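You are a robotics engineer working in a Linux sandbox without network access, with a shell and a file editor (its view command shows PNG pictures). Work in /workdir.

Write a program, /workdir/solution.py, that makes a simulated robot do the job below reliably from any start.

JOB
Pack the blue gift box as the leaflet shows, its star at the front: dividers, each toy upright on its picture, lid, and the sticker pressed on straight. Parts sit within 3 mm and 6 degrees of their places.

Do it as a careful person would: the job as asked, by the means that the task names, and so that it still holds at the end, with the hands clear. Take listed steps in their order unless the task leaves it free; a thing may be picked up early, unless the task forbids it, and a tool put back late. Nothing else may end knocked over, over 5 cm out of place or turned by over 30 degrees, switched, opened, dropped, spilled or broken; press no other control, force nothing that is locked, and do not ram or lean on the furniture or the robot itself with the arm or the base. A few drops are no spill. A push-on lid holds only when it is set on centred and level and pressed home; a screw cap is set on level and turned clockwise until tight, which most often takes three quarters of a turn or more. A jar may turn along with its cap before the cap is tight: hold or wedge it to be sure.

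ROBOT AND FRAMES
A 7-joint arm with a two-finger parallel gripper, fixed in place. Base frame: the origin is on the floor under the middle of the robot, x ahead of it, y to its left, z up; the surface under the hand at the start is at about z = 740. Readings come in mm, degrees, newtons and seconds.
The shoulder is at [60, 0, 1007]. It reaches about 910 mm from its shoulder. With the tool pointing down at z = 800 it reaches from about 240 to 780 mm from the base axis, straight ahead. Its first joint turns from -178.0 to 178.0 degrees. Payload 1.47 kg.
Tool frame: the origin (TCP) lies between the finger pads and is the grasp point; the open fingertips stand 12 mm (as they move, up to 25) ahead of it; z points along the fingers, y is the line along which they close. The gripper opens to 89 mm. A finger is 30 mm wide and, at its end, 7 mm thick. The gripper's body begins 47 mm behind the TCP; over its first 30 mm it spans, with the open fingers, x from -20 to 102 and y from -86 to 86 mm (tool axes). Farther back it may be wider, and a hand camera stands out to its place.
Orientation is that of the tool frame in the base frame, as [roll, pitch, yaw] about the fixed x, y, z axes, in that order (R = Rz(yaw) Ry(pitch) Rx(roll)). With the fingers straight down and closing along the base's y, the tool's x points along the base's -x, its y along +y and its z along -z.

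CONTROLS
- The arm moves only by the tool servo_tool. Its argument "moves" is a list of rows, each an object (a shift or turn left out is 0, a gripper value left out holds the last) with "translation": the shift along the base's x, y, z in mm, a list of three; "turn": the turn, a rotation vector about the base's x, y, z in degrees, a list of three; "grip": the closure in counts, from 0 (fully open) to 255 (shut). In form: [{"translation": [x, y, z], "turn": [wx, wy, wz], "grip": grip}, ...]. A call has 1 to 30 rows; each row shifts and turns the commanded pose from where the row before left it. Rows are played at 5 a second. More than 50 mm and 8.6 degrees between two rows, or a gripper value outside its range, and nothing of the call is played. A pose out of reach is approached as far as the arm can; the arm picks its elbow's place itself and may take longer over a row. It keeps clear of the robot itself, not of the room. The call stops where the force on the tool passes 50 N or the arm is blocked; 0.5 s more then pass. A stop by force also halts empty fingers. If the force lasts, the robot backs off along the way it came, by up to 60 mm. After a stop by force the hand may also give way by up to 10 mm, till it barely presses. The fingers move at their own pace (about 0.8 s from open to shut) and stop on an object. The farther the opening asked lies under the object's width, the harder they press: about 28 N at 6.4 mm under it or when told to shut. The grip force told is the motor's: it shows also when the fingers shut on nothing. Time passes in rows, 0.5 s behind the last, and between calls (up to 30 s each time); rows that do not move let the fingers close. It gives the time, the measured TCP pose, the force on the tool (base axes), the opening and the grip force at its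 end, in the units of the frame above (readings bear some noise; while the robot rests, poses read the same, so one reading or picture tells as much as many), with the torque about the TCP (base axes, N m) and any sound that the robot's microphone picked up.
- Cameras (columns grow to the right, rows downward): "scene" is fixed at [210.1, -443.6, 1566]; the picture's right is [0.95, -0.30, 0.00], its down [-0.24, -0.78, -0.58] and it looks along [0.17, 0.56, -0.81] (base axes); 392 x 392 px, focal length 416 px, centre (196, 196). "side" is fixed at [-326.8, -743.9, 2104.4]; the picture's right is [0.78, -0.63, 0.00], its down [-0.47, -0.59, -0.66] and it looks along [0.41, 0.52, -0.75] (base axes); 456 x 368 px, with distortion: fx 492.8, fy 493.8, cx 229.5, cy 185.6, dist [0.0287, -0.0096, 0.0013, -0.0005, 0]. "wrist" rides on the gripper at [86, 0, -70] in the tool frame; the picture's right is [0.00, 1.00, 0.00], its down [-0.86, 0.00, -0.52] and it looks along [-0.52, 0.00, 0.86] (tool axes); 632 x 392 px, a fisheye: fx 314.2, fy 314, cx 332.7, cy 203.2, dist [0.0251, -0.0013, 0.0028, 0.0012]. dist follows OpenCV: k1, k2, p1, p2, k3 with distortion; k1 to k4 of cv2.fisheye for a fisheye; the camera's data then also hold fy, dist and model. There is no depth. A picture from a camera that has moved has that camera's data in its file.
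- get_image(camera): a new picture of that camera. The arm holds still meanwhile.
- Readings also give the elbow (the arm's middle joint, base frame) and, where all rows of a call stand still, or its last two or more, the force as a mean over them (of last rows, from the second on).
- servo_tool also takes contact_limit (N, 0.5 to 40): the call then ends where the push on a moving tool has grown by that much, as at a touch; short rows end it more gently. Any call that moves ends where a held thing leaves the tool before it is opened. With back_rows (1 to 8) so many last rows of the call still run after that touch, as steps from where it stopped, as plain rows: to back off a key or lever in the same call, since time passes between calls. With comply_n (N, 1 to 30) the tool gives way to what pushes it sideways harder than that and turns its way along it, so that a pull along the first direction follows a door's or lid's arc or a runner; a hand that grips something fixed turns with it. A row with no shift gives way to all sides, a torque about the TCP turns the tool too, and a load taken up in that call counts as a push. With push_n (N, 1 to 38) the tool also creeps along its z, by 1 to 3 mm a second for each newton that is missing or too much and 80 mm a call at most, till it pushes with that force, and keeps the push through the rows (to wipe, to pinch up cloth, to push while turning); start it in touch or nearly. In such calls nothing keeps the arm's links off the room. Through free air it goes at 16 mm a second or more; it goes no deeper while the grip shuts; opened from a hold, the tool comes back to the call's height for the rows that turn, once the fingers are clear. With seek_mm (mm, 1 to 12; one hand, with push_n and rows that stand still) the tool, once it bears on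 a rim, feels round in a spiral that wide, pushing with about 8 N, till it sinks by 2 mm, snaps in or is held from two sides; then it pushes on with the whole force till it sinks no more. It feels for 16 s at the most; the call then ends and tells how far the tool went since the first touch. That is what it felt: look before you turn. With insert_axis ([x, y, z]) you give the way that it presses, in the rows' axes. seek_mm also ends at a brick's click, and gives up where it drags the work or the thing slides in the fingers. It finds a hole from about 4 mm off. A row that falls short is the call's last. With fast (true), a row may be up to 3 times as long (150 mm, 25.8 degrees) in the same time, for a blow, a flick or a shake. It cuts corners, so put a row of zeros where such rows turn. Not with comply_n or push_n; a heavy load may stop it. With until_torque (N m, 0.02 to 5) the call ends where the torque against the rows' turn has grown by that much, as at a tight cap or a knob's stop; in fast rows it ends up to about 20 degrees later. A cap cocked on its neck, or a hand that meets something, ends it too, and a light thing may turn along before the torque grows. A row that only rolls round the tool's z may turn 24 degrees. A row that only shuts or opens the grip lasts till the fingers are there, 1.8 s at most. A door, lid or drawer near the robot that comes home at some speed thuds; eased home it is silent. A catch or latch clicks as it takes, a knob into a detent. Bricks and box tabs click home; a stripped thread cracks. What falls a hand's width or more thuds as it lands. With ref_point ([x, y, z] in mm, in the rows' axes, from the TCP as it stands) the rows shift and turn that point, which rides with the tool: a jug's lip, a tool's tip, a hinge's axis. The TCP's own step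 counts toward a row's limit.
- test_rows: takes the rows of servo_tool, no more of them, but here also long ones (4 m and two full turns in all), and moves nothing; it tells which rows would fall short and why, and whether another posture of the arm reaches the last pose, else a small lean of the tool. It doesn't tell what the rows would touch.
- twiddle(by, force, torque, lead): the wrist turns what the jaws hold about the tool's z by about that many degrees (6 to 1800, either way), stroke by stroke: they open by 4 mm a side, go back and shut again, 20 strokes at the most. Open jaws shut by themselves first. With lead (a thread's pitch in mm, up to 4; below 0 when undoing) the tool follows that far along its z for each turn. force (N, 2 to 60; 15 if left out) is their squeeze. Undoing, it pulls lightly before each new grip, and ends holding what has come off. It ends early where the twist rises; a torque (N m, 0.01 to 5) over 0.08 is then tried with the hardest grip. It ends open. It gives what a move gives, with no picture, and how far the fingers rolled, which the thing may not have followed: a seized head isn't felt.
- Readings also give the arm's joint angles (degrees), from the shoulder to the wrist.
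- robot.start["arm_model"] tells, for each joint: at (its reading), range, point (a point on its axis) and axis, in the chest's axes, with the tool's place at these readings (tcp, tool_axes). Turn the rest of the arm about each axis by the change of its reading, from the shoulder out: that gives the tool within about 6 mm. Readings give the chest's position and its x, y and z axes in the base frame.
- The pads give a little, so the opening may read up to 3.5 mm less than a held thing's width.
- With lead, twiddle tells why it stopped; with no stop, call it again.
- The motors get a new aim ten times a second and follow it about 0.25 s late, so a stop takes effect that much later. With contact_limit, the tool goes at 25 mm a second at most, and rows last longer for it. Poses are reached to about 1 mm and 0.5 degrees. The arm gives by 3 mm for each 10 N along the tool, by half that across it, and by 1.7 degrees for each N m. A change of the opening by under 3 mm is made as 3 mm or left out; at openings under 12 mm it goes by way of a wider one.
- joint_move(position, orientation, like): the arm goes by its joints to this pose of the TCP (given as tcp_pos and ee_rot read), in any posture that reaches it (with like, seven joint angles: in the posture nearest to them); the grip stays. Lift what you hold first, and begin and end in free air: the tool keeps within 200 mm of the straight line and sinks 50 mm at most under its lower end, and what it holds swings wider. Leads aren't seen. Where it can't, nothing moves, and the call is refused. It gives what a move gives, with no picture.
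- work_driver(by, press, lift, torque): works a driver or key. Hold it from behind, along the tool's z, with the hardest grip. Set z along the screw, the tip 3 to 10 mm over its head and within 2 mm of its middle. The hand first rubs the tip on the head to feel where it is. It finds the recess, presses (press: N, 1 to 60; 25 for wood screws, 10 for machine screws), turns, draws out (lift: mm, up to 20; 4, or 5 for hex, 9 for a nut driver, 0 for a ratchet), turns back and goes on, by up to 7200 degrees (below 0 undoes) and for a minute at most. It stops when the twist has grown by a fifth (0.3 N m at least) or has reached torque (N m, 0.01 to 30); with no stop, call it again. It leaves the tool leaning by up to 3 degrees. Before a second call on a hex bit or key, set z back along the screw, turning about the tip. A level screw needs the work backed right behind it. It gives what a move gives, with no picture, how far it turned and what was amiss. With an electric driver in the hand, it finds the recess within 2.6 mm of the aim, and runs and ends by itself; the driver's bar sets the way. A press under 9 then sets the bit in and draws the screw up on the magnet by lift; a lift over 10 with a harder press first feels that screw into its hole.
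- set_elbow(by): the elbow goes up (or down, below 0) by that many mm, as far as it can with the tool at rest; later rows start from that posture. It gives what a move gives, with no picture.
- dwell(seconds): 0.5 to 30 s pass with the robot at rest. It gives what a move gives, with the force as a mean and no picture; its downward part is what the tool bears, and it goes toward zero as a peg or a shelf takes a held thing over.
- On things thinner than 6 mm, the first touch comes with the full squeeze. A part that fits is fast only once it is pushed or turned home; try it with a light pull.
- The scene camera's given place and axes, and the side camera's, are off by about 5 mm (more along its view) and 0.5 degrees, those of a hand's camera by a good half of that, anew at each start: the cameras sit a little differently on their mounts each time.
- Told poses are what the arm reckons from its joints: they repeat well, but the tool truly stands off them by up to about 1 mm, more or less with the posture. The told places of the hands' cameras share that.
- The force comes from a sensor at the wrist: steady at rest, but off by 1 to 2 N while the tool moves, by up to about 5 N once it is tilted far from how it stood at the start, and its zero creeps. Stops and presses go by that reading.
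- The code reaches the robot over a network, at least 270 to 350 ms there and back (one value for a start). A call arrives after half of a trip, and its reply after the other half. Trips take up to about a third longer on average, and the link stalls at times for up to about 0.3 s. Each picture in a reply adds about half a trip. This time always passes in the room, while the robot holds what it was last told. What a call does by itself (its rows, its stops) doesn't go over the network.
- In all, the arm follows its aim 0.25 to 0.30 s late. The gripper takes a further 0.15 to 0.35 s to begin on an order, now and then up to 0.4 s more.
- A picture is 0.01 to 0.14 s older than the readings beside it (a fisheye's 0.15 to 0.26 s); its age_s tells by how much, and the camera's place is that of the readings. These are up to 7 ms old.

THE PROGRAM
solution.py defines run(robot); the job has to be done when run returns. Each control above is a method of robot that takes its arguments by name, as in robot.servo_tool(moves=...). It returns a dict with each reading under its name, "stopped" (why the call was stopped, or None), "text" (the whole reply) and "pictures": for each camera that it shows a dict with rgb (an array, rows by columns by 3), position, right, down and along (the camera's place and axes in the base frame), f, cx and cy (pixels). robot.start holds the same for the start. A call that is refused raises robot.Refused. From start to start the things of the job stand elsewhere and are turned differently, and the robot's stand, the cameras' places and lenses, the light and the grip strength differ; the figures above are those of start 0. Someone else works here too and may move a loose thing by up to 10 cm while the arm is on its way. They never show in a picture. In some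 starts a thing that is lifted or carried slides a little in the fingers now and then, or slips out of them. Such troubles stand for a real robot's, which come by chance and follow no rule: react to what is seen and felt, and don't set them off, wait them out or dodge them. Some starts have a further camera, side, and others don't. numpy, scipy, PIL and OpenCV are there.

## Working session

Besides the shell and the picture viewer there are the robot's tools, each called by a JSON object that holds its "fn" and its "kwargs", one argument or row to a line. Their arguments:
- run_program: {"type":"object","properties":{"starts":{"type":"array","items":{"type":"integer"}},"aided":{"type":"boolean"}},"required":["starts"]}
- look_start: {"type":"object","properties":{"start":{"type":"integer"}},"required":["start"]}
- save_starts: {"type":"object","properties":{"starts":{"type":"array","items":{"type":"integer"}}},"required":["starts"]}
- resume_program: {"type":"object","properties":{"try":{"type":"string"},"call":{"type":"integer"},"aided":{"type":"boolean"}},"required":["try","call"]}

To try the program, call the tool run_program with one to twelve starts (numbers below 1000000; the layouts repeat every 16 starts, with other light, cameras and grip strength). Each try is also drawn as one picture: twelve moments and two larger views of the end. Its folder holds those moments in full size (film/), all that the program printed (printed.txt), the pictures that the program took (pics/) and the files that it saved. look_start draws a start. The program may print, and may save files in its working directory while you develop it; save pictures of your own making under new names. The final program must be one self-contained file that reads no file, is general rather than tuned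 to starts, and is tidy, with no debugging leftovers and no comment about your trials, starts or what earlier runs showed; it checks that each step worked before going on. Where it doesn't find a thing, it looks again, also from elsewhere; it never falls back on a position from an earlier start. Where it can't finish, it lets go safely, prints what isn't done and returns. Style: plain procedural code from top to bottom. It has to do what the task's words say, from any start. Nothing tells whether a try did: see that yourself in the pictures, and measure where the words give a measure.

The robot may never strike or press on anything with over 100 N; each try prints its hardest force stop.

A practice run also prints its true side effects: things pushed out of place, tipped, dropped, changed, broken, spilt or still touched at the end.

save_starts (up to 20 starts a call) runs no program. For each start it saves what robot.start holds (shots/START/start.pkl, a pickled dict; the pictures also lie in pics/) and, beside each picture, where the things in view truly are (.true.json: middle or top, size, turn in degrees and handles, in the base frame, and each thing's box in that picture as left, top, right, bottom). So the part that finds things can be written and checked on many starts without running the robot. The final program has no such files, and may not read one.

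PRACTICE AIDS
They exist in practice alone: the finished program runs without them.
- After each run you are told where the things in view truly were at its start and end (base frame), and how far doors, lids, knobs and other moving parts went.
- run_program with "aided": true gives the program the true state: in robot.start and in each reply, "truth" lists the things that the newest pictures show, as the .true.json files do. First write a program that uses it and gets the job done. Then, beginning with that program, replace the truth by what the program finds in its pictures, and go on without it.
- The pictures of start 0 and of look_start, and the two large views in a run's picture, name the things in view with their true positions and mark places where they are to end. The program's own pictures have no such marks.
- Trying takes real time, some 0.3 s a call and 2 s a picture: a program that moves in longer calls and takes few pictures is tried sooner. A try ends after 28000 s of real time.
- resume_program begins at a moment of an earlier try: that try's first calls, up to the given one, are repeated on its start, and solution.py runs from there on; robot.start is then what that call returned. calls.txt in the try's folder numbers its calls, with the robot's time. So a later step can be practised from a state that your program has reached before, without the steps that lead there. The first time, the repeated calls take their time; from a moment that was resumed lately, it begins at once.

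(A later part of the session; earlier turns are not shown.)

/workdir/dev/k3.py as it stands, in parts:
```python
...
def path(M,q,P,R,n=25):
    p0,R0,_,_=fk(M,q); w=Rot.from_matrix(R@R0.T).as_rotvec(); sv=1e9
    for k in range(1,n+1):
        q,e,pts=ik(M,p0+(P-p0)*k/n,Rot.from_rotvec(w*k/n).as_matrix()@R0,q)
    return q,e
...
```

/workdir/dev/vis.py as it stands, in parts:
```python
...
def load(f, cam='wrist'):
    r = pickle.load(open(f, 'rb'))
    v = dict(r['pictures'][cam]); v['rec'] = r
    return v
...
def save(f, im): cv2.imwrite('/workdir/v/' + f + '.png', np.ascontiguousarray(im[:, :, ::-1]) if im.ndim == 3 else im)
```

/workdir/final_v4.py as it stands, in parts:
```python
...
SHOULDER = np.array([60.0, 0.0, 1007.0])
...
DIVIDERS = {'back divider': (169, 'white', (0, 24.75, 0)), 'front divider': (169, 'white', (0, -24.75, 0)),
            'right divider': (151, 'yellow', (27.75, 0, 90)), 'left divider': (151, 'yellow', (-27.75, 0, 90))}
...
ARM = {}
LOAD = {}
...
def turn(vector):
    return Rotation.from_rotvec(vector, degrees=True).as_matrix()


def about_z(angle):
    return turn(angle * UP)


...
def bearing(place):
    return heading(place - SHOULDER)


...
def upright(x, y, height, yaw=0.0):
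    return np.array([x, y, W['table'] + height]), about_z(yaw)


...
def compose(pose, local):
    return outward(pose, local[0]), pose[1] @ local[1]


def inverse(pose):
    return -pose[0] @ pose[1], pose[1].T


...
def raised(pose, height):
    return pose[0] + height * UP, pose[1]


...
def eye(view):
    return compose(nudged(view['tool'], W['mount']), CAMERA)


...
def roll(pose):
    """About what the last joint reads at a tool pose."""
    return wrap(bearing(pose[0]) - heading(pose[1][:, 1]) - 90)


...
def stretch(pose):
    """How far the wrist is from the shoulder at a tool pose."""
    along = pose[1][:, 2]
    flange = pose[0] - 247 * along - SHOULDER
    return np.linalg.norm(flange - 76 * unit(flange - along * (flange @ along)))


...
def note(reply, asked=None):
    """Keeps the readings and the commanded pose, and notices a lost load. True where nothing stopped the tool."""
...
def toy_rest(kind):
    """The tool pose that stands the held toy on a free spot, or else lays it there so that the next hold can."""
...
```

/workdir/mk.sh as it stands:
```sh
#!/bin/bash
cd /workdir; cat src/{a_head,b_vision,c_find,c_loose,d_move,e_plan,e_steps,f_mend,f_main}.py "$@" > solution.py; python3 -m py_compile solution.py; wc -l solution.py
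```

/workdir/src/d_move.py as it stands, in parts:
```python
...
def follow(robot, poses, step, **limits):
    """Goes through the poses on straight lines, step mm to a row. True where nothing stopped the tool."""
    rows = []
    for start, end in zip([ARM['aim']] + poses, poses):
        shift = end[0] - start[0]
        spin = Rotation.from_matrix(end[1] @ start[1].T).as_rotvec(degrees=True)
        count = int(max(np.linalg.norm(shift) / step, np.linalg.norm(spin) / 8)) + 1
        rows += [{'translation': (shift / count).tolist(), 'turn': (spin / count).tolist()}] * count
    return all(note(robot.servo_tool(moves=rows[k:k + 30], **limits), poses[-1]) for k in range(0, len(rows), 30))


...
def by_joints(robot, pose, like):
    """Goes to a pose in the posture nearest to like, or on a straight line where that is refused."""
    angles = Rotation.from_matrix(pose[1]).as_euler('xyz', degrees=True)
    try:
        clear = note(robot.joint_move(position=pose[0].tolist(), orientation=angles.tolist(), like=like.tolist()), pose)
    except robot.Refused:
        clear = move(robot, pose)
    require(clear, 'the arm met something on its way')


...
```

{"fn": "run_program", "kwargs": {
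  "starts": [1010,1011,1012,1013,1014,1015,1016,1017,1018,1019,1021,1037]
}}

```text
start 1010: the program ran to its end; ended at 1156 s after 587 calls; force stops 1, the hardest at 50 N; side effects: none; picture: runs/081_start1010/film.png
truly, at the start (base frame, mm): toy gift box middle [251.0, 545.0, 771.0], turned -51.0 degrees; long divider middle [14.0, 604.0, 763.0], turned -48.0 degrees; short divider middle [-11.0, 582.0, 763.0], turned -48.0 degrees; long divider middle [65.0, 650.0, 763.0], turned -48.0 degrees; short divider middle [39.0, 627.0, 763.0], turned -48.0 degrees; wooden skittle middle [481.0, 356.0, 766.0], turned 91.0 degrees; wooden tree middle [306.0, 380.0, 766.0], turned -129.0 degrees; wooden rocket middle [424.0, 163.0, 766.0], turned -35.0 degrees; wooden bell middle [421.0, 558.0, 766.0], turned -173.0 degrees; wooden lighthouse middle [311.0, 671.0, 766.0], turned -41.0 degrees; wooden toadstool middle [479.0, 261.0, 766.0], turned 160.0 degrees; wooden drum middle [376.0, 477.0, 763.0], turned -106.0 degrees; wooden cupcake middle [340.0, 301.0, 766.0], turned 135.0 degrees; wooden tower middle [510.0, 153.0, 766.0], turned 159.0 degrees; ribboned lid middle [153.0, 749.0, 762.0], turned -48.0 degrees; gift sticker middle [517.0, 441.0, 816.0], turned -75.0 degrees
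truly, at the end (base frame, mm): toy gift box middle [253.0, 553.0, 771.0], turned -50.0 degrees; long divider middle [234.0, 538.0, 762.0], turned -50.0 degrees; short divider middle [271.0, 532.0, 762.0], turned -140.0 degrees; long divider middle [272.0, 569.0, 762.0], turned -50.0 degrees; short divider middle [236.0, 574.0, 762.0], turned -140.0 degrees; wooden skittle middle [256.0, 627.0, 770.0], turned 91.0 degrees; wooden tree middle [291.0, 585.0, 770.0], turned -145.0 degrees; wooden rocket middle [326.0, 541.0, 770.0], turned -21.0 degrees; wooden bell middle [217.0, 596.0, 770.0], turned -173.0 degrees; wooden lighthouse middle [253.0, 552.0, 770.0], turned -131.0 degrees; wooden toadstool middle [289.0, 510.0, 770.0], turned -95.0 degrees; wooden drum middle [181.0, 563.0, 767.0], turned -107.0 degrees; wooden cupcake middle [214.0, 521.0, 770.0], turned 120.0 degrees; wooden tower middle [251.0, 480.0, 770.0], turned 174.0 degrees; ribboned lid middle [253.0, 553.0, 806.0], turned -50.0 degrees; gift sticker middle [251.0, 483.0, 805.0], turned -50.0 degrees
The gift box is packed.

start 1011: the program ran to its end; ended at 1382 s after 685 calls; force stops 0; side effects: none; picture: runs/081_start1011/film.png
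truly, at the start (base frame, mm): toy gift box middle [274.0, 552.0, 771.0], turned -44.0 degrees; long divider middle [35.0, 600.0, 763.0], turned -54.0 degrees; short divider middle [8.0, 580.0, 763.0], turned -54.0 degrees; long divider middle [90.0, 640.0, 763.0], turned -54.0 degrees; short divider middle [63.0, 620.0, 763.0], turned -54.0 degrees; wooden skittle middle [88.0, 474.0, 766.0], turned -151.0 degrees; wooden tree middle [351.0, 375.0, 766.0], turned -34.0 degrees; wooden rocket middle [452.0, 528.0, 766.0], turned -142.0 degrees; wooden bell middle [353.0, 205.0, 766.0], turned -49.0 degrees; wooden lighthouse middle [502.0, 358.0, 766.0], turned -20.0 degrees; wooden toadstool middle [255.0, 393.0, 766.0], turned 73.0 degrees; wooden drum middle [288.0, 307.0, 763.0], turned 162.0 degrees; wooden cupcake middle [136.0, 429.0, 766.0], turned -145.0 degrees; wooden tower middle [451.0, 428.0, 766.0], turned -115.0 degrees; ribboned lid middle [136.0, 779.0, 762.0], turned -45.0 degrees; gift sticker middle [562.0, 447.0, 816.0], turned -44.0 degrees
truly, at the end (base frame, mm): toy gift box middle [275.0, 565.0, 771.0], turned -43.0 degrees; long divider middle [258.0, 547.0, 762.0], turned -43.0 degrees; short divider middle [255.0, 584.0, 762.0], turned -133.0 degrees; long divider middle [292.0, 583.0, 762.0], turned -43.0 degrees; short divider middle [295.0, 547.0, 762.0], turned -133.0 degrees; wooden skittle middle [266.0, 638.0, 770.0], turned 164.0 degrees; wooden tree middle [308.0, 602.0, 770.0], turned -34.0 degrees; wooden rocket middle [349.0, 564.0, 770.0], turned 128.0 degrees; wooden bell middle [233.0, 604.0, 770.0], turned 56.0 degrees; wooden lighthouse middle [276.0, 567.0, 770.0], turned -6.0 degrees; wooden toadstool middle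 [317.0, 527.0, 770.0], turned 148.0 degrees; wooden drum middle [201.0, 568.0, 767.0], turned 162.0 degrees; wooden cupcake middle [241.0, 529.0, 770.0], turned -175.0 degrees; wooden tower middle [281.0, 492.0, 770.0], turned -129.0 degrees; ribboned lid middle [275.0, 565.0, 806.0], turned -43.0 degrees; gift sticker middle [282.0, 494.0, 805.0], turned -43.0 degrees
The gift box is packed.

start 1012: the simulator could not run this start; take another

start 1013: the program ran to its end; ended at 1026 s after 516 calls; force stops 0; side effects: none; picture: runs/081_start1013/film.png
truly, at the start (base frame, mm): toy gift box middle [467.0, 298.0, 771.0], turned 27.0 degrees; long divider middle [336.0, 545.0, 763.0], turned -82.0 degrees; short divider middle [303.0, 541.0, 763.0], turned -82.0 degrees; long divider middle [404.0, 555.0, 763.0], turned -82.0 degrees; short divider middle [370.0, 550.0, 763.0], turned -82.0 degrees; wooden skittle middle [311.0, 49.0, 766.0], turned -20.0 degrees; wooden tree middle [563.0, 131.0, 766.0], turned 25.0 degrees; wooden rocket middle [424.0, -237.0, 766.0], turned 57.0 degrees; wooden bell middle [440.0, -128.0, 766.0], turned 49.0 degrees; wooden lighthouse middle [408.0, -48.0, 766.0], turned -63.0 degrees; wooden toadstool middle [353.0, -79.0, 766.0], turned 5.0 degrees; wooden drum middle [401.0, 49.0, 763.0], turned 157.0 degrees; wooden cupcake middle [302.0, 319.0, 766.0], turned 172.0 degrees; wooden tower middle [611.0, -121.0, 766.0], turned -111.0 degrees; ribboned lid middle [550.0, 531.0, 762.0], turned 85.0 degrees; gift sticker middle [509.0, 1.0, 816.0], turned -77.0 degrees
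truly, at the end (base frame, mm): toy gift box middle [466.0, 303.0, 771.0], turned 27.0 degrees; long divider middle [477.0, 281.0, 762.0], turned -153.0 degrees; short divider middle [441.0, 291.0, 762.0], turned -63.0 degrees; long divider middle [454.0, 325.0, 762.0], turned -153.0 degrees; short divider middle [490.0, 316.0, 762.0], turned -63.0 degrees; wooden skittle middle [393.0, 322.0, 770.0], turned 84.0 degrees; wooden tree middle [443.0, 347.0, 770.0], turned 130.0 degrees; wooden rocket middle [491.0, 371.0, 770.0], turned -152.0 degrees; wooden bell middle [416.0, 277.0, 770.0], turned 94.0 degrees; wooden lighthouse middle [465.0, 304.0, 770.0], turned 57.0 degrees; wooden toadstool middle [513.0, 327.0, 770.0], turned 50.0 degrees; wooden drum middle [439.0, 234.0, 767.0], turned -98.0 degrees; wooden cupcake middle [487.0, 260.0, 770.0], turned -128.0 degrees; wooden tower middle [537.0, 285.0, 770.0], turned 23.0 degrees; ribboned lid middle [466.0, 303.0, 806.0], turned 27.0 degrees; gift sticker middle [535.0, 284.0, 805.0], turned 27.0 degrees
The gift box is packed.

start 1014: the program ran to its end; ended at 1114 s after 525 calls; force stops 0; side effects: none; picture: runs/081_start1014/film.png
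truly, at the start (base frame, mm): toy gift box middle [519.0, 231.0, 771.0], turned 179.0 degrees; long divider middle [394.0, 547.0, 763.0], turned -96.0 degrees; short divider middle [360.0, 551.0, 763.0], turned -96.0 degrees; long divider middle [461.0, 540.0, 763.0], turned -96.0 degrees; short divider middle [428.0, 543.0, 763.0], turned -96.0 degrees; wooden skittle middle [498.0, 93.0, 766.0], turned 59.0 degrees; wooden tree middle [448.0, -113.0, 766.0], turned 117.0 degrees; wooden rocket middle [654.0, 242.0, 766.0], turned -61.0 degrees; wooden bell middle [365.0, 170.0, 766.0], turned -152.0 degrees; wooden lighthouse middle [625.0, -72.0, 766.0], turned -131.0 degrees; wooden toadstool middle [387.0, 339.0, 766.0], turned 131.0 degrees; wooden drum middle [418.0, 33.0, 763.0], turned 119.0 degrees; wooden cupcake middle [529.0, 372.0, 766.0], turned 85.0 degrees; wooden tower middle [355.0, 37.0, 766.0], turned 40.0 degrees; ribboned lid middle [592.0, 531.0, 762.0], turned -87.0 degrees; gift sticker middle [621.0, 28.0, 816.0], turned -88.0 degrees
truly, at the end (base frame, mm): toy gift box middle [543.0, 261.0, 771.0], turned 179.0 degrees; long divider middle [542.0, 236.0, 762.0], turned 178.0 degrees; short divider middle [515.0, 262.0, 762.0], turned -91.0 degrees; long divider middle [543.0, 285.0, 762.0], turned 178.0 degrees; short divider middle [570.0, 260.0, 762.0], turned -91.0 degrees; wooden skittle middle [597.0, 210.0, 770.0], turned 134.0 degrees; wooden tree middle [540.0, 211.0, 770.0], turned -138.0 degrees; wooden rocket middle [486.0, 212.0, 770.0], turned -136.0 degrees; wooden bell middle [598.0, 259.0, 770.0], turned 178.0 degrees; wooden lighthouse middle [544.0, 261.0, 770.0], turned 19.0 degrees; wooden toadstool middle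 [486.0, 262.0, 770.0], turned 86.0 degrees; wooden drum middle [600.0, 308.0, 767.0], turned -152.0 degrees; wooden cupcake middle [543.0, 311.0, 770.0], turned 85.0 degrees; wooden tower middle [489.0, 311.0, 770.0], turned 115.0 degrees; ribboned lid middle [543.0, 261.0, 806.0], turned 178.0 degrees; gift sticker middle [491.0, 308.0, 805.0], turned 178.0 degrees
The gift box is packed.

start 1015: the program ran to its end; ended at 1135 s after 563 calls; force stops 0; side effects: none; picture: runs/081_start1015/film.png
truly, at the start (base frame, mm): toy gift box middle [441.0, 265.0, 771.0], turned -88.0 degrees; long divider middle [349.0, 466.0, 763.0], turned -86.0 degrees; short divider middle [315.0, 463.0, 763.0], turned -86.0 degrees; long divider middle [417.0, 471.0, 763.0], turned -86.0 degrees; short divider middle [383.0, 469.0, 763.0], turned -86.0 degrees; wooden skittle middle [601.0, 231.0, 766.0], turned 126.0 degrees; wooden tree middle [465.0, -116.0, 766.0], turned -129.0 degrees; wooden rocket middle [516.0, 64.0, 766.0], turned 150.0 degrees; wooden bell middle [306.0, 191.0, 766.0], turned -13.0 degrees; wooden lighthouse middle [372.0, 31.0, 766.0], turned 98.0 degrees; wooden toadstool middle [366.0, 131.0, 766.0], turned -144.0 degrees; wooden drum middle [436.0, 102.0, 763.0], turned -82.0 degrees; wooden cupcake middle [376.0, -34.0, 766.0], turned 170.0 degrees; wooden tower middle [512.0, -15.0, 766.0], turned -24.0 degrees; ribboned lid middle [545.0, 536.0, 762.0], turned -97.0 degrees; gift sticker middle [565.0, -20.0, 816.0], turned -85.0 degrees
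truly, at the end (base frame, mm): toy gift box middle [444.0, 271.0, 771.0], turned -88.0 degrees; long divider middle [469.0, 272.0, 762.0], turned -88.0 degrees; short divider middle [445.0, 244.0, 762.0], turned -178.0 degrees; long divider middle [420.0, 270.0, 762.0], turned -88.0 degrees; short divider middle [444.0, 299.0, 762.0], turned -178.0 degrees; wooden skittle middle [491.0, 328.0, 770.0], turned 37.0 degrees; wooden tree middle [494.0, 274.0, 770.0], turned -114.0 degrees; wooden rocket middle [495.0, 218.0, 770.0], turned 150.0 degrees; wooden bell middle [442.0, 327.0, 770.0], turned 47.0 degrees; wooden lighthouse middle [444.0, 272.0, 770.0], turned 98.0 degrees; wooden toadstool middle [447.0, 215.0, 770.0], turned -88.0 degrees; wooden drum middle [393.0, 324.0, 767.0], turned -97.0 degrees; wooden cupcake middle [394.0, 270.0, 770.0], turned -174.0 degrees; wooden tower middle [396.0, 215.0, 770.0], turned -24.0 degrees; ribboned lid middle [444.0, 271.0, 806.0], turned -88.0 degrees; gift sticker middle [398.0, 217.0, 805.0], turned -88.0 degrees
The gift box is packed.

start 1016: the program ran to its end; ended at 1926 s after 825 calls; force stops 0; side effects: tb toadstool on the floor; picture: runs/081_start1016/film.png
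truly, at the start (base frame, mm): toy gift box middle [502.0, 278.0, 771.0], turned -96.0 degrees; long divider middle [330.0, 536.0, 763.0], turned -82.0 degrees; short divider middle [296.0, 531.0, 763.0], turned -82.0 degrees; long divider middle [397.0, 546.0, 763.0], turned -82.0 degrees; short divider middle [363.0, 541.0, 763.0], turned -82.0 degrees; wooden skittle middle [600.0, 86.0, 766.0], turned -174.0 degrees; wooden tree middle [313.0, 152.0, 766.0], turned 140.0 degrees; wooden rocket middle [316.0, 354.0, 766.0], turned -98.0 degrees; wooden bell middle [395.0, 46.0, 766.0], turned 126.0 degrees; wooden lighthouse middle [490.0, -126.0, 766.0], turned 26.0 degrees; wooden toadstool middle [308.0, 216.0, 766.0], turned -3.0 degrees; wooden drum middle [351.0, -74.0, 763.0], turned 168.0 degrees; wooden cupcake middle [348.0, -203.0, 766.0], turned -98.0 degrees; wooden tower middle [506.0, 94.0, 766.0], turned 84.0 degrees; ribboned lid middle [530.0, 542.0, 762.0], turned -92.0 degrees; gift sticker middle [593.0, -28.0, 816.0], turned -97.0 degrees
truly, at the end (base frame, mm): toy gift box middle [512.0, 284.0, 771.0], turned -94.0 degrees; long divider middle [537.0, 282.0, 762.0], turned -94.0 degrees; short divider middle [514.0, 311.0, 762.0], turned 176.0 degrees; long divider middle [488.0, 285.0, 762.0], turned -94.0 degrees; short divider middle [511.0, 256.0, 762.0], turned 176.0 degrees; wooden skittle middle [565.0, 335.0, 770.0], turned 96.0 degrees; wooden tree middle [561.0, 281.0, 770.0], turned 112.0 degrees; wooden rocket middle [556.0, 226.0, 770.0], turned -157.0 degrees; wooden bell middle [395.0, 46.0, 766.0], turned 126.0 degrees; wooden lighthouse middle [490.0, -126.0, 766.0], turned 26.0 degrees; wooden toadstool middle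 [1.0, -300.0, 15.0], turned -151.0 degrees; wooden drum middle [351.0, -74.0, 763.0], turned 168.0 degrees; wooden cupcake middle [348.0, -203.0, 766.0], turned -98.0 degrees; wooden tower middle [506.0, 94.0, 766.0], turned 84.0 degrees; ribboned lid middle [530.0, 542.0, 762.0], turned -92.0 degrees; gift sticker middle [593.0, -28.0, 816.0], turned -97.0 degrees
Not done: toys, lid, sticker, because the toadstool was not found.

start 1017: the simulator could not run this start; take another

start 1018: the simulator could not run this start; take another

start 1019: the simulator could not run this start; take another

start 1021: the program ran to its end; ended at 1194 s after 566 calls; force stops 0; side effects: none; picture: runs/081_start1021/film.png
truly, at the start (base frame, mm): toy gift box middle [286.0, 537.0, 771.0], turned 44.0 degrees; long divider middle [33.0, 543.0, 763.0], turned -43.0 degrees; short divider middle [10.0, 518.0, 763.0], turned -43.0 degrees; long divider middle [79.0, 593.0, 763.0], turned -43.0 degrees; short divider middle [56.0, 568.0, 763.0], turned -43.0 degrees; wooden skittle middle [358.0, 306.0, 766.0], turned -52.0 degrees; wooden tree middle [538.0, 307.0, 766.0], turned -19.0 degrees; wooden rocket middle [269.0, 336.0, 766.0], turned -1.0 degrees; wooden bell middle [470.0, 278.0, 766.0], turned -95.0 degrees; wooden lighthouse middle [222.0, 635.0, 766.0], turned 43.0 degrees; wooden toadstool middle [299.0, 216.0, 766.0], turned -40.0 degrees; wooden drum middle [95.0, 436.0, 763.0], turned -35.0 degrees; wooden cupcake middle [473.0, 182.0, 766.0], turned 99.0 degrees; wooden tower middle [383.0, 450.0, 766.0], turned -86.0 degrees; ribboned lid middle [112.0, 735.0, 762.0], turned -43.0 degrees; gift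 sticker middle [540.0, 411.0, 816.0], turned -30.0 degrees
truly, at the end (base frame, mm): toy gift box middle [284.0, 546.0, 771.0], turned 43.0 degrees; long divider middle [301.0, 528.0, 762.0], turned -137.0 degrees; short divider middle [264.0, 528.0, 762.0], turned -47.0 degrees; long divider middle [268.0, 564.0, 762.0], turned -137.0 degrees; short divider middle [305.0, 565.0, 762.0], turned -47.0 degrees; wooden skittle middle [210.0, 544.0, 770.0], turned 39.0 degrees; wooden tree middle [251.0, 583.0, 770.0], turned 86.0 degrees; wooden rocket middle [290.0, 620.0, 770.0], turned 60.0 degrees; wooden bell middle [244.0, 507.0, 770.0], turned -80.0 degrees; wooden lighthouse middle [285.0, 546.0, 770.0], turned 44.0 degrees; wooden toadstool middle [324.0, 583.0, 770.0], turned -40.0 degrees; wooden drum middle [278.0, 473.0, 767.0], turned 11.0 degrees; wooden cupcake middle [318.0, 510.0, 770.0], turned -155.0 degrees; wooden tower middle [358.0, 549.0, 770.0], turned -11.0 degrees; ribboned lid middle [285.0, 546.0, 806.0], turned -137.0 degrees; gift sticker middle [355.0, 549.0, 805.0], turned 43.0 degrees
The gift box is packed.

start 1037: the program ran to its end; ended at 1137 s after 557 calls; force stops 0; side effects: none; picture: runs/081_start1037/film.png
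truly, at the start (base frame, mm): toy gift box middle [286.0, 537.0, 771.0], turned 44.0 degrees; long divider middle [33.0, 543.0, 763.0], turned -43.0 degrees; short divider middle [10.0, 518.0, 763.0], turned -43.0 degrees; long divider middle [79.0, 593.0, 763.0], turned -43.0 degrees; short divider middle [56.0, 568.0, 763.0], turned -43.0 degrees; wooden skittle middle [358.0, 306.0, 766.0], turned -52.0 degrees; wooden tree middle [538.0, 307.0, 766.0], turned -19.0 degrees; wooden rocket middle [269.0, 336.0, 766.0], turned -1.0 degrees; wooden bell middle [470.0, 278.0, 766.0], turned -95.0 degrees; wooden lighthouse middle [222.0, 635.0, 766.0], turned 43.0 degrees; wooden toadstool middle [299.0, 216.0, 766.0], turned -40.0 degrees; wooden drum middle [95.0, 436.0, 763.0], turned -35.0 degrees; wooden cupcake middle [473.0, 182.0, 766.0], turned 99.0 degrees; wooden tower middle [383.0, 450.0, 766.0], turned -86.0 degrees; ribboned lid middle [112.0, 735.0, 762.0], turned -43.0 degrees; gift sticker middle [540.0, 411.0, 816.0], turned -30.0 degrees
truly, at the end (base frame, mm): toy gift box middle [290.0, 542.0, 771.0], turned 44.0 degrees; long divider middle [273.0, 559.0, 762.0], turned -136.0 degrees; short divider middle [270.0, 522.0, 762.0], turned -46.0 degrees; long divider middle [307.0, 524.0, 762.0], turned -136.0 degrees; short divider middle [310.0, 561.0, 762.0], turned -46.0 degrees; wooden skittle middle [216.0, 539.0, 770.0], turned 38.0 degrees; wooden tree middle [255.0, 577.0, 770.0], turned 86.0 degrees; wooden rocket middle [294.0, 615.0, 770.0], turned 73.0 degrees; wooden bell middle [250.0, 503.0, 770.0], turned -79.0 degrees; wooden lighthouse middle [290.0, 541.0, 770.0], turned 58.0 degrees; wooden toadstool middle [330.0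, 580.0, 770.0], turned -40.0 degrees; wooden drum middle [284.0, 467.0, 767.0], turned 11.0 degrees; wooden cupcake middle [325.0, 506.0, 770.0], turned -156.0 degrees; wooden tower middle [363.0, 544.0, 770.0], turned -11.0 degrees; ribboned lid middle [290.0, 542.0, 806.0], turned -136.0 degrees; gift sticker middle [361.0, 544.0, 805.0], turned 44.0 degrees
The gift box is packed.
```

```bash
cd /workdir; cat dev/show.sh; python3 - <<'E'
import glob,json,os
for r in ('081_start1016',):
    c=[l.split() for l in open(f'runs/{r}/calls.txt')]
    pics=sorted(glob.glob(f'runs/{r}/pics/*wrist.json')); g=[x for x in c if x[-1]=='get_image']
    print(len(pics),len(g))
    pics=pics[-len(g):]
    for x,p in list(zip(g,pics))[25:85]:
        print(x[0],x[1],os.path.basename(p)[:3],[round(v) for v in json.load(open(p))['position']],end=' | ')
E
```

```text
show () 
{ 
    grep -n "" runs/$1/log.txt | sed -E 's/ q \[[^]]*\]//; s/ +/ /g; s/\[ /[/g' | awk -v a="#$2 " -v n=$3 'index($0,a)&&!f{f=1} f&&n-->0' | cut -c1-${4:-165};
    echo
}
181 180
167 348.6 200 [575, 309, 966] | 170 355.3 203 [579, 306, 923] | 190 396.8 225 [317, 352, 947] | 200 415.1 236 [642, 221, 962] | 209 433.4 246 [555, 226, 946] | 213 440.2 250 [311, 150, 947] | 223 460.0 261 [648, 277, 961] | 232 479.4 271 [559, 280, 947] | 236 489.1 275 [602, 84, 947] | 246 510.0 286 [651, 331, 962] | 255 529.1 296 [562, 336, 947] | 259 536.0 300 [306, 211, 947] | 274 563.1 316 [623, 354, 988] | 277 568.6 319 [558, 120, 1058] | 280 573.8 322 [612, 284, 1058] | 283 579.8 325 [448, 338, 1057] | 286 584.9 329 [394, 174, 1058] | 289 616.0 333 [541, 145, 977] | 293 622.5 337 [582, 262, 977] | 297 629.0 341 [465, 303, 977] | 301 635.2 345 [425, 186, 978] | 314 670.9 359 [623, 353, 988] | 317 676.0 362 [557, 115, 1058] | 320 681.2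 365 [613, 278, 1057] | 323 686.4 369 [449, 333, 1058] | 326 691.5 372 [394, 170, 1058] | 329 724.3 376 [542, 145, 978] | 333 730.9 380 [582, 262, 978] | 337 737.5 384 [465, 303, 977] | 341 743.8 388 [424, 185, 977] | 363 807.8 412 [623, 352, 988] | 366 813.1 415 [358, -47, 1058] | 369 818.3 418 [446, 102, 1057] | 372 823.4 421 [298, 190, 1058] | 375 828.2 424 [210, 42, 1058] | 378 859.2 428 [349, -16, 978] | 382 865.7 432 [413, 89, 977] | 386 872.4 436 [307, 154, 978] | 390 878.4 440 [242, 48, 977] | 412 937.2 463 [623, 353, 988] | 415 942.5 466 [382, -23, 1058] | 418 947.6 469 [462, 129, 1058] | 421 952.8 472 [309, 209, 1057] | 424 957.6 476 [229, 56, 1057] | 427 987.3 479 [633, 153, 977] | 431 993.8 483 [679, 268, 978] | 435 1000.4 487 [565, 314, 978] | 439 1006.8 492 [518, 200, 978] | 443 1014.5 496 [436, -220, 1138] | 446 1020.3 499 [496, -2, 1139] | 449 1024.4 502 [439, 216, 1138] | 452 1028.6 505 [280, 376, 1139] | 455 1032.7 508 [62, 437, 1138] | 458 1036.8 511 [-156, 380, 1138] | 462 1067.0 516 [538, 147, 977] | 466 1073.6 520 [578, 265, 977] | 470 1080.1 524 [461, 305, 977] | 474 1086.3 528 [420, 187, 977] | 478 1097.6 532 [443, -415, 1139] | 481 1103.1 535 [600, -168, 1138] | 
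```

View /workdir/runs/081_start1016/film.png

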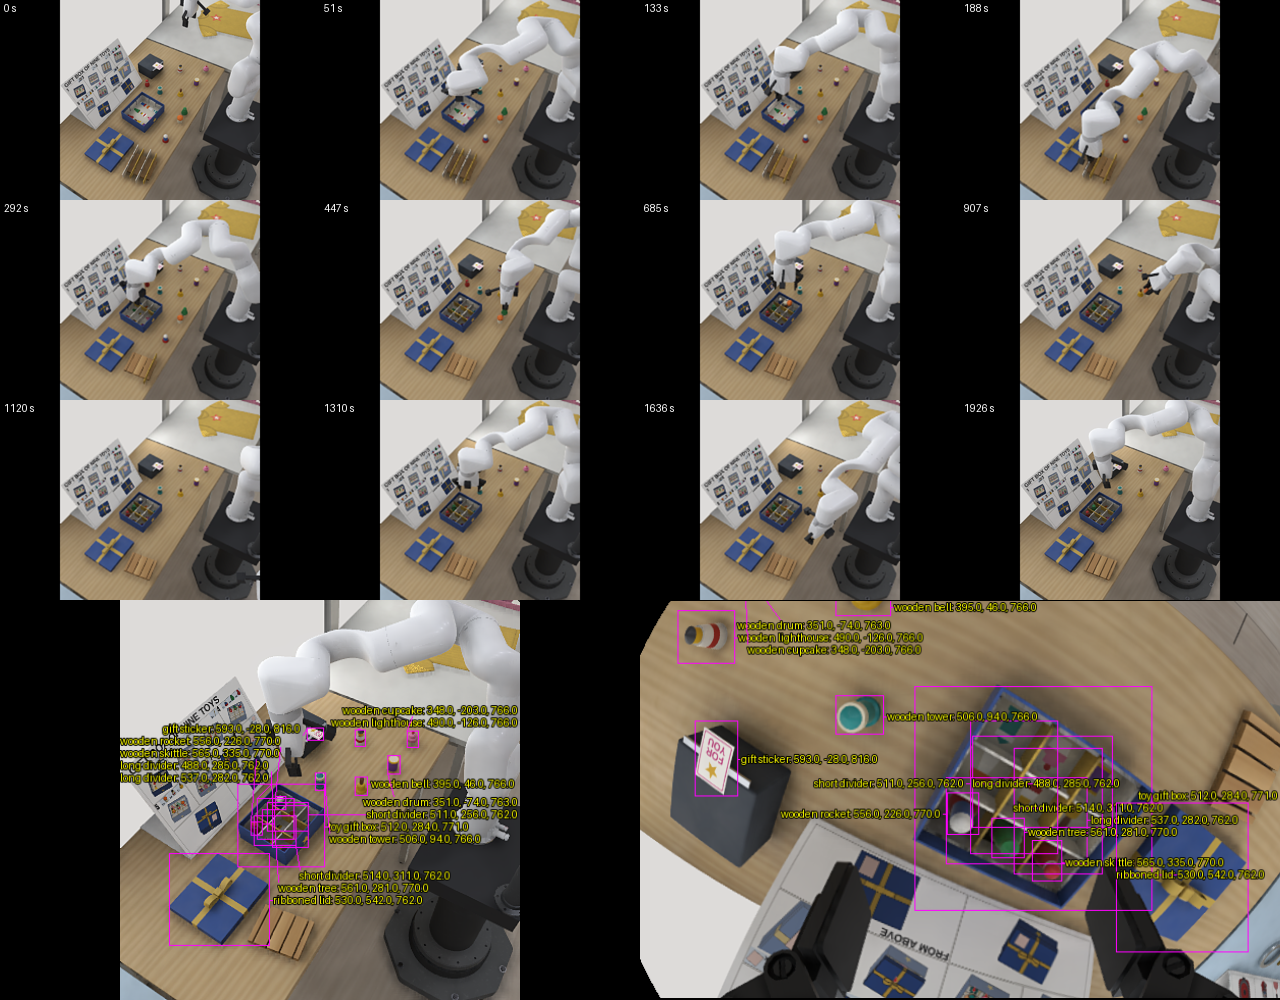

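```bash
cd /workdir/runs/081_start1016; ls film; sed -n '259,274p;301,314p;341,363p;390,412p' calls.txt | tr '\n' ';' | sed 's/servo_tool/S/g; s/joint_move/J/g; s/ s / /g'; python3 - <<'E'
from PIL import Image
n=[316,337,380,428,432,436,440,466,476]
W=Image.new('RGB',(632*3,392*3))
for k,i in enumerate(n): W.paste(Image.open(f'pics/{i:03d}_wrist.png'),(632*(k%3),392*(k//3)))
W.resize((1500,930)).save('/workdir/dev/m.png')
E
```

```text
00_0s.png
01_51s.png
02_133s.png
03_188s.png
04_292s.png
05_447s.png
06_685s.png
07_907s.png
08_1120s.png
09_1310s.png
10_1636s.png
11_1926s.png
259 536.0 get_image;260 538.2 S;261 539.7 S;262 540.9 S;263 543.2 S;264 545.4 S;265 547.3 S;266 549.0 S;267 551.9 S;268 553.7 S;269 555.5 S;270 556.9 S;271 559.0 S;272 561.4 J;273 562.6 S;274 563.1 get_image;301 635.2 get_image;302 646.4 S;303 647.6 S;304 653.2 J;305 654.7 S;306 656.1 S;307 659.4 S;308 661.5 S;309 663.1 S;310 664.7 S;311 666.2 S;312 668.0 S;313 670.5 S;314 670.9 get_image;341 743.8 get_image;342 760.2 S;343 761.5 S;344 766.8 J;345 768.2 S;346 769.5 S;347 772.8 S;348 774.4 S;349 776.3 S;350 778.0 S;351 783.8 S;352 785.1 S;353 786.4 S;354 791.3 S;355 793.7 S;356 795.4 S;357 797.0 S;358 798.5 S;359 800.4 S;360 802.0 S;361 806.0 J;362 807.3 S;363 807.8 get_image;390 878.4 get_image;391 884.3 S;392 885.6 S;393 889.1 J;394 890.6 S;395 891.8 S;396 894.9 S;397 897.3 S;398 899.2 S;399 900.9 S;400 906.7 S;401 907.9 S;402 909.2 S;403 911.5 S;404 918.5 S;405 925.1 S;406 927.0 S;407 928.6 S;408 930.3 S;409 932.1 S;410 935.4 J;411 936.7 S;412 937.2 get_image;
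```

View /workdir/dev/m.png

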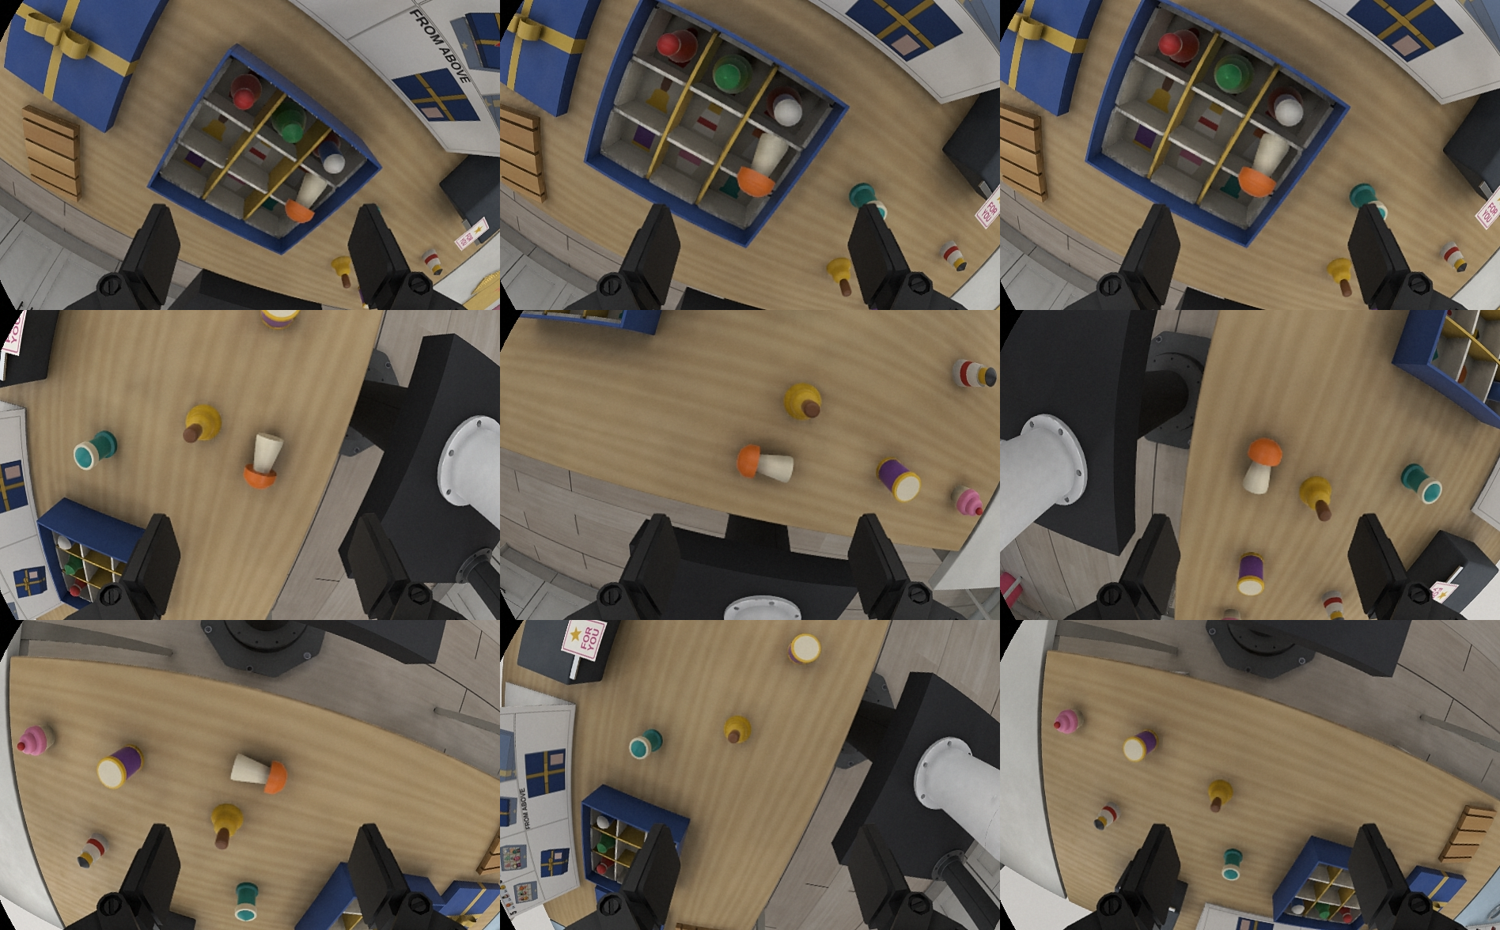

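```bash
cd /workdir; cat > dev/pr5.py <<'E'


def run(robot):
    r = robot.start
    print(r['joint angles'], r['tcp_pos'], r['ee_rot'], r['elbow'], r['width'], r['contact_force'], r['stopped'])
    r = robot.get_image(camera='wrist')
    print([(t['name'], t['centre'], t['tilt']) for t in r['truth'] if 'toad' in t['name']])
    robot.get_image(camera='scene')
E
./mk.sh dev/pr5.py dev/dbg.py
```

```text
2052 solution.py
```

{"fn": "resume_program", "kwargs": {
  "try": "081_start1016",
  "call": 406,
  "aided": true
}}

```text
start 1016: the program crashed; ended at 928 s after 1 calls; force stops 0; side effects: tb toadstool on the floor; picture: runs/082_start1016/film.png
truly, at the start (base frame, mm): toy gift box middle [502.0, 278.0, 771.0], turned -96.0 degrees; long divider middle [330.0, 536.0, 763.0], turned -82.0 degrees; short divider middle [296.0, 531.0, 763.0], turned -82.0 degrees; long divider middle [397.0, 546.0, 763.0], turned -82.0 degrees; short divider middle [363.0, 541.0, 763.0], turned -82.0 degrees; wooden skittle middle [600.0, 86.0, 766.0], turned -174.0 degrees; wooden tree middle [313.0, 152.0, 766.0], turned 140.0 degrees; wooden rocket middle [316.0, 354.0, 766.0], turned -98.0 degrees; wooden bell middle [395.0, 46.0, 766.0], turned 126.0 degrees; wooden lighthouse middle [490.0, -126.0, 766.0], turned 26.0 degrees; wooden toadstool middle [308.0, 216.0, 766.0], turned -3.0 degrees; wooden drum middle [351.0, -74.0, 763.0], turned 168.0 degrees; wooden cupcake middle [348.0, -203.0, 766.0], turned -98.0 degrees; wooden tower middle [506.0, 94.0, 766.0], turned 84.0 degrees; ribboned lid middle [530.0, 542.0, 762.0], turned -92.0 degrees; gift sticker middle [593.0, -28.0, 816.0], turned -97.0 degrees
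truly, at the end (base frame, mm): toy gift box middle [512.0, 284.0, 771.0], turned -94.0 degrees; long divider middle [537.0, 282.0, 762.0], turned -94.0 degrees; short divider middle [514.0, 311.0, 762.0], turned 176.0 degrees; long divider middle [488.0, 285.0, 762.0], turned -94.0 degrees; short divider middle [511.0, 256.0, 762.0], turned 176.0 degrees; wooden skittle middle [565.0, 335.0, 770.0], turned 96.0 degrees; wooden tree middle [561.0, 281.0, 770.0], turned 112.0 degrees; wooden rocket middle [556.0, 226.0, 770.0], turned -157.0 degrees; wooden bell middle [395.0, 46.0, 766.0], turned 126.0 degrees; wooden lighthouse middle [490.0, -126.0, 766.0], turned 26.0 degrees; wooden toadstool middle [40.0, -184.0, 67.0], turned -37.0 degrees; wooden drum middle [351.0, -74.0, 763.0], turned 168.0 degrees; wooden cupcake middle [348.0, -203.0, 766.0], turned -98.0 degrees; wooden tower middle [506.0, 94.0, 766.0], turned 84.0 degrees; ribboned lid middle [530.0, 542.0, 762.0], turned -92.0 degrees; gift sticker middle [593.0, -28.0, 816.0], turned -97.0 degrees
[58.4, -74.6, -58.4, 180.9, -90.3, 55.0, 46.8] [338.3, 94.4, 871.1] [168.6, -32.5, 29.8] [-46.0, -258.1, 1110.9] 47.6 [0.4, -0.6, 0.6] None
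cpu 0 pics 1
Traceback (most recent call last):
  File "solution.py", line 2049, in run
    try: _run(_Spy(robot))
         ~~~~^^^^^^^^^^^^^
  File "solution.py", line 1935, in run
    r = robot.get_image(camera='wrist')
  File "solution.py", line 1968, in call
    pickle.dump(dict(r, p=ARM['pose'][0], R=ARM['pose'][1], width=ARM['width'], W={k: v for k, v in W.items() if k != 'survey'}, LOAD=dict(LOAD), call=_N['call']), open(name + '.pkl', 'wb'))
                          ~~~^^^^^^^^
KeyError: 'pose'
```

```bash
cd /workdir; sed -i 's/^    r = robot.start$/    r = robot.start; note(r)/' dev/pr5.py; ./mk.sh dev/pr5.py dev/dbg.py
```

```text
2052 solution.py
```

{"fn": "resume_program", "kwargs": {
  "try": "081_start1016",
  "call": 398,
  "aided": true
}}

```text
start 1016: the program ran to its end; ended at 900 s after 2 calls; force stops 0; side effects: tb toadstool is still touched; picture: runs/083_start1016/film.png
truly, at the start (base frame, mm): toy gift box middle [502.0, 278.0, 771.0], turned -96.0 degrees; long divider middle [330.0, 536.0, 763.0], turned -82.0 degrees; short divider middle [296.0, 531.0, 763.0], turned -82.0 degrees; long divider middle [397.0, 546.0, 763.0], turned -82.0 degrees; short divider middle [363.0, 541.0, 763.0], turned -82.0 degrees; wooden skittle middle [600.0, 86.0, 766.0], turned -174.0 degrees; wooden tree middle [313.0, 152.0, 766.0], turned 140.0 degrees; wooden rocket middle [316.0, 354.0, 766.0], turned -98.0 degrees; wooden bell middle [395.0, 46.0, 766.0], turned 126.0 degrees; wooden lighthouse middle [490.0, -126.0, 766.0], turned 26.0 degrees; wooden toadstool middle [308.0, 216.0, 766.0], turned -3.0 degrees; wooden drum middle [351.0, -74.0, 763.0], turned 168.0 degrees; wooden cupcake middle [348.0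, -203.0, 766.0], turned -98.0 degrees; wooden tower middle [506.0, 94.0, 766.0], turned 84.0 degrees; ribboned lid middle [530.0, 542.0, 762.0], turned -92.0 degrees; gift sticker middle [593.0, -28.0, 816.0], turned -97.0 degrees
truly, at the end (base frame, mm): toy gift box middle [512.0, 284.0, 771.0], turned -94.0 degrees; long divider middle [537.0, 282.0, 762.0], turned -94.0 degrees; short divider middle [514.0, 311.0, 762.0], turned 176.0 degrees; long divider middle [488.0, 285.0, 762.0], turned -94.0 degrees; short divider middle [511.0, 256.0, 762.0], turned 176.0 degrees; wooden skittle middle [565.0, 335.0, 770.0], turned 96.0 degrees; wooden tree middle [561.0, 281.0, 770.0], turned 112.0 degrees; wooden rocket middle [556.0, 226.0, 770.0], turned -157.0 degrees; wooden bell middle [395.0, 46.0, 766.0], turned 126.0 degrees; wooden lighthouse middle [490.0, -126.0, 766.0], turned 26.0 degrees; wooden toadstool middle [327.0, 68.0, 785.0], turned -10.0 degrees; wooden drum middle [351.0, -74.0, 763.0], turned 168.0 degrees; wooden cupcake middle [348.0, -203.0, 766.0], turned -98.0 degrees; wooden tower middle [506.0, 94.0, 766.0], turned 84.0 degrees; ribboned lid middle [530.0, 542.0, 762.0], turned -92.0 degrees; gift sticker middle [593.0, -28.0, 816.0], turned -97.0 degrees
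[26.2, -0.5, 11.3, 149.9, -31.3, 57.0, -28.8] [327.2, 95.6, 802.8] [-180.0, 33.6, 89.7] [98.8, 30.9, 1299.9] 31.6 [0.7, -0.1, -0.4] None
[('wooden toadstool', [328.0, 68.0, 785.0], 85)]
cpu 0 pics 2
```

```bash
cd /workdir; cat > dev/mk1016.py <<'E'
import sys,pickle,base64,zlib; sys.path.insert(0,'/workdir')
exec(open('/workdir/final_v4.py').read())
np.set_printoptions(precision=1,suppress=True,linewidth=200)
r=pickle.load(open('/workdir/runs/080_start312/p014.pkl','rb')); W.update(r['W']); W['closed']=False; W['mount']=np.zeros(6); W['table']=740.
print(list(W['seen']))
W['seen']['box']=box=upright(512,284,0,-94)
for k,(_,_,(x,y,a)) in DIVIDERS.items(): W['seen'][k]=compose(box,(np.array([x,y,40.]),about_z(a)))
for k in ('rocket','tree','skittle'): W['seen'][k]=compose(box,(np.array([*W['cells'][k],30.]),np.eye(3)))
W['fallen']={'toadstool'}
tool=np.array([327.2,95.6,802.8]),Rotation.from_euler('xyz',[-180,33.6,89.7],True).as_matrix()
toy=np.array([328,68,785.]),about_z(90)@turn([0,85,0]); W['seen']['toadstool']=raised(toy,-30)
LOAD.update(kind='toadstool',narrowest=6,source=raised(tool,-30),held=compose(inverse(tool),toy))
b=base64.b64encode(zlib.compress(pickle.dumps((W,LOAD)))).decode()
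open('/workdir/dev/res1016.py','w').write(f'''

def _restore(robot):
    import base64, zlib, pickle
    note(robot.start); w, load = pickle.loads(zlib.decompress(base64.b64decode("{b}")))
    W.update(w); LOAD.update(load); W['survey'] = []
''')
ARM.update(width=31.6,pose=raised(tool,52),aim=raised(tool,52))
t=toy_rest('toadstool'); print(t[0],t[1][:,2],stretch(t),stretch(raised(t,85)),roll(t),roll(tool))
pose=raised(t,85); start=ARM['aim']; level=max(start[0][2],pose[0][2])
spin = bearing(pose[0]) - bearing(start[0]) - roll(pose) + roll(start); print('spin',spin)
for part in np.linspace(0,1,10):
    s=(start[0] + part * (pose[0] - start[0]), about_z(spin * (part - 1)) @ pose[1]); s=raised(s,level-s[0][2]); print(round(part,2),s[0],s[1][:,2],round(stretch(s)), (s[0]-247*s[1][:,2]-SHOULDER))
E
python3 dev/mk1016.py
```

```text
['box', 'leaflet', 'lid', 'sticker', 'skittle', 'tree', 'rocket', 'bell', 'lighthouse', 'toadstool', 'drum', 'cupcake', 'tower', 'back divider', 'front divider', 'right divider', 'left divider']
[329.4  86.1 795.3] [-0.  -0.8 -0.6] 325.7611356325838 330.8363458515754 107.72572817269804 -70.01358139942336
spin -179.70000000000005
0.0 [327.2  95.6 880.3] [ 0.   0.8 -0.6] 214 [266.2 -96.4  28.7]
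0.11 [327.4  94.5 880.3] [ 0.3  0.7 -0.6] 145 [201.  -85.5  28.7]
0.22 [327.7  93.5 880.3] [ 0.5  0.6 -0.6] 81 [143.7 -53.   28.7]
0.33 [327.9  92.4 880.3] [ 0.7  0.4 -0.6] 52 [101.4  -3.   28.7]
0.44 [328.2  91.4 880.3] [ 0.8  0.1 -0.6] 52 [79.1 58.6 28.7]
0.56 [328.4  90.3 880.3] [ 0.8 -0.1 -0.6] 76 [ 79.5 124.1  28.7]
0.67 [328.7  89.3 880.3] [ 0.7 -0.4 -0.6] 139 [102.6 185.6  28.7]
0.78 [328.9  88.2 880.3] [ 0.5 -0.6 -0.6] 207 [145.7 235.4  28.7]
0.89 [329.2  87.2 880.3] [ 0.3 -0.7 -0.6] 273 [203.6 267.6  28.7]
1.0 [329.4  86.1 880.3] [-0.  -0.8 -0.6] 331 [269.4 278.1  28.7]
```

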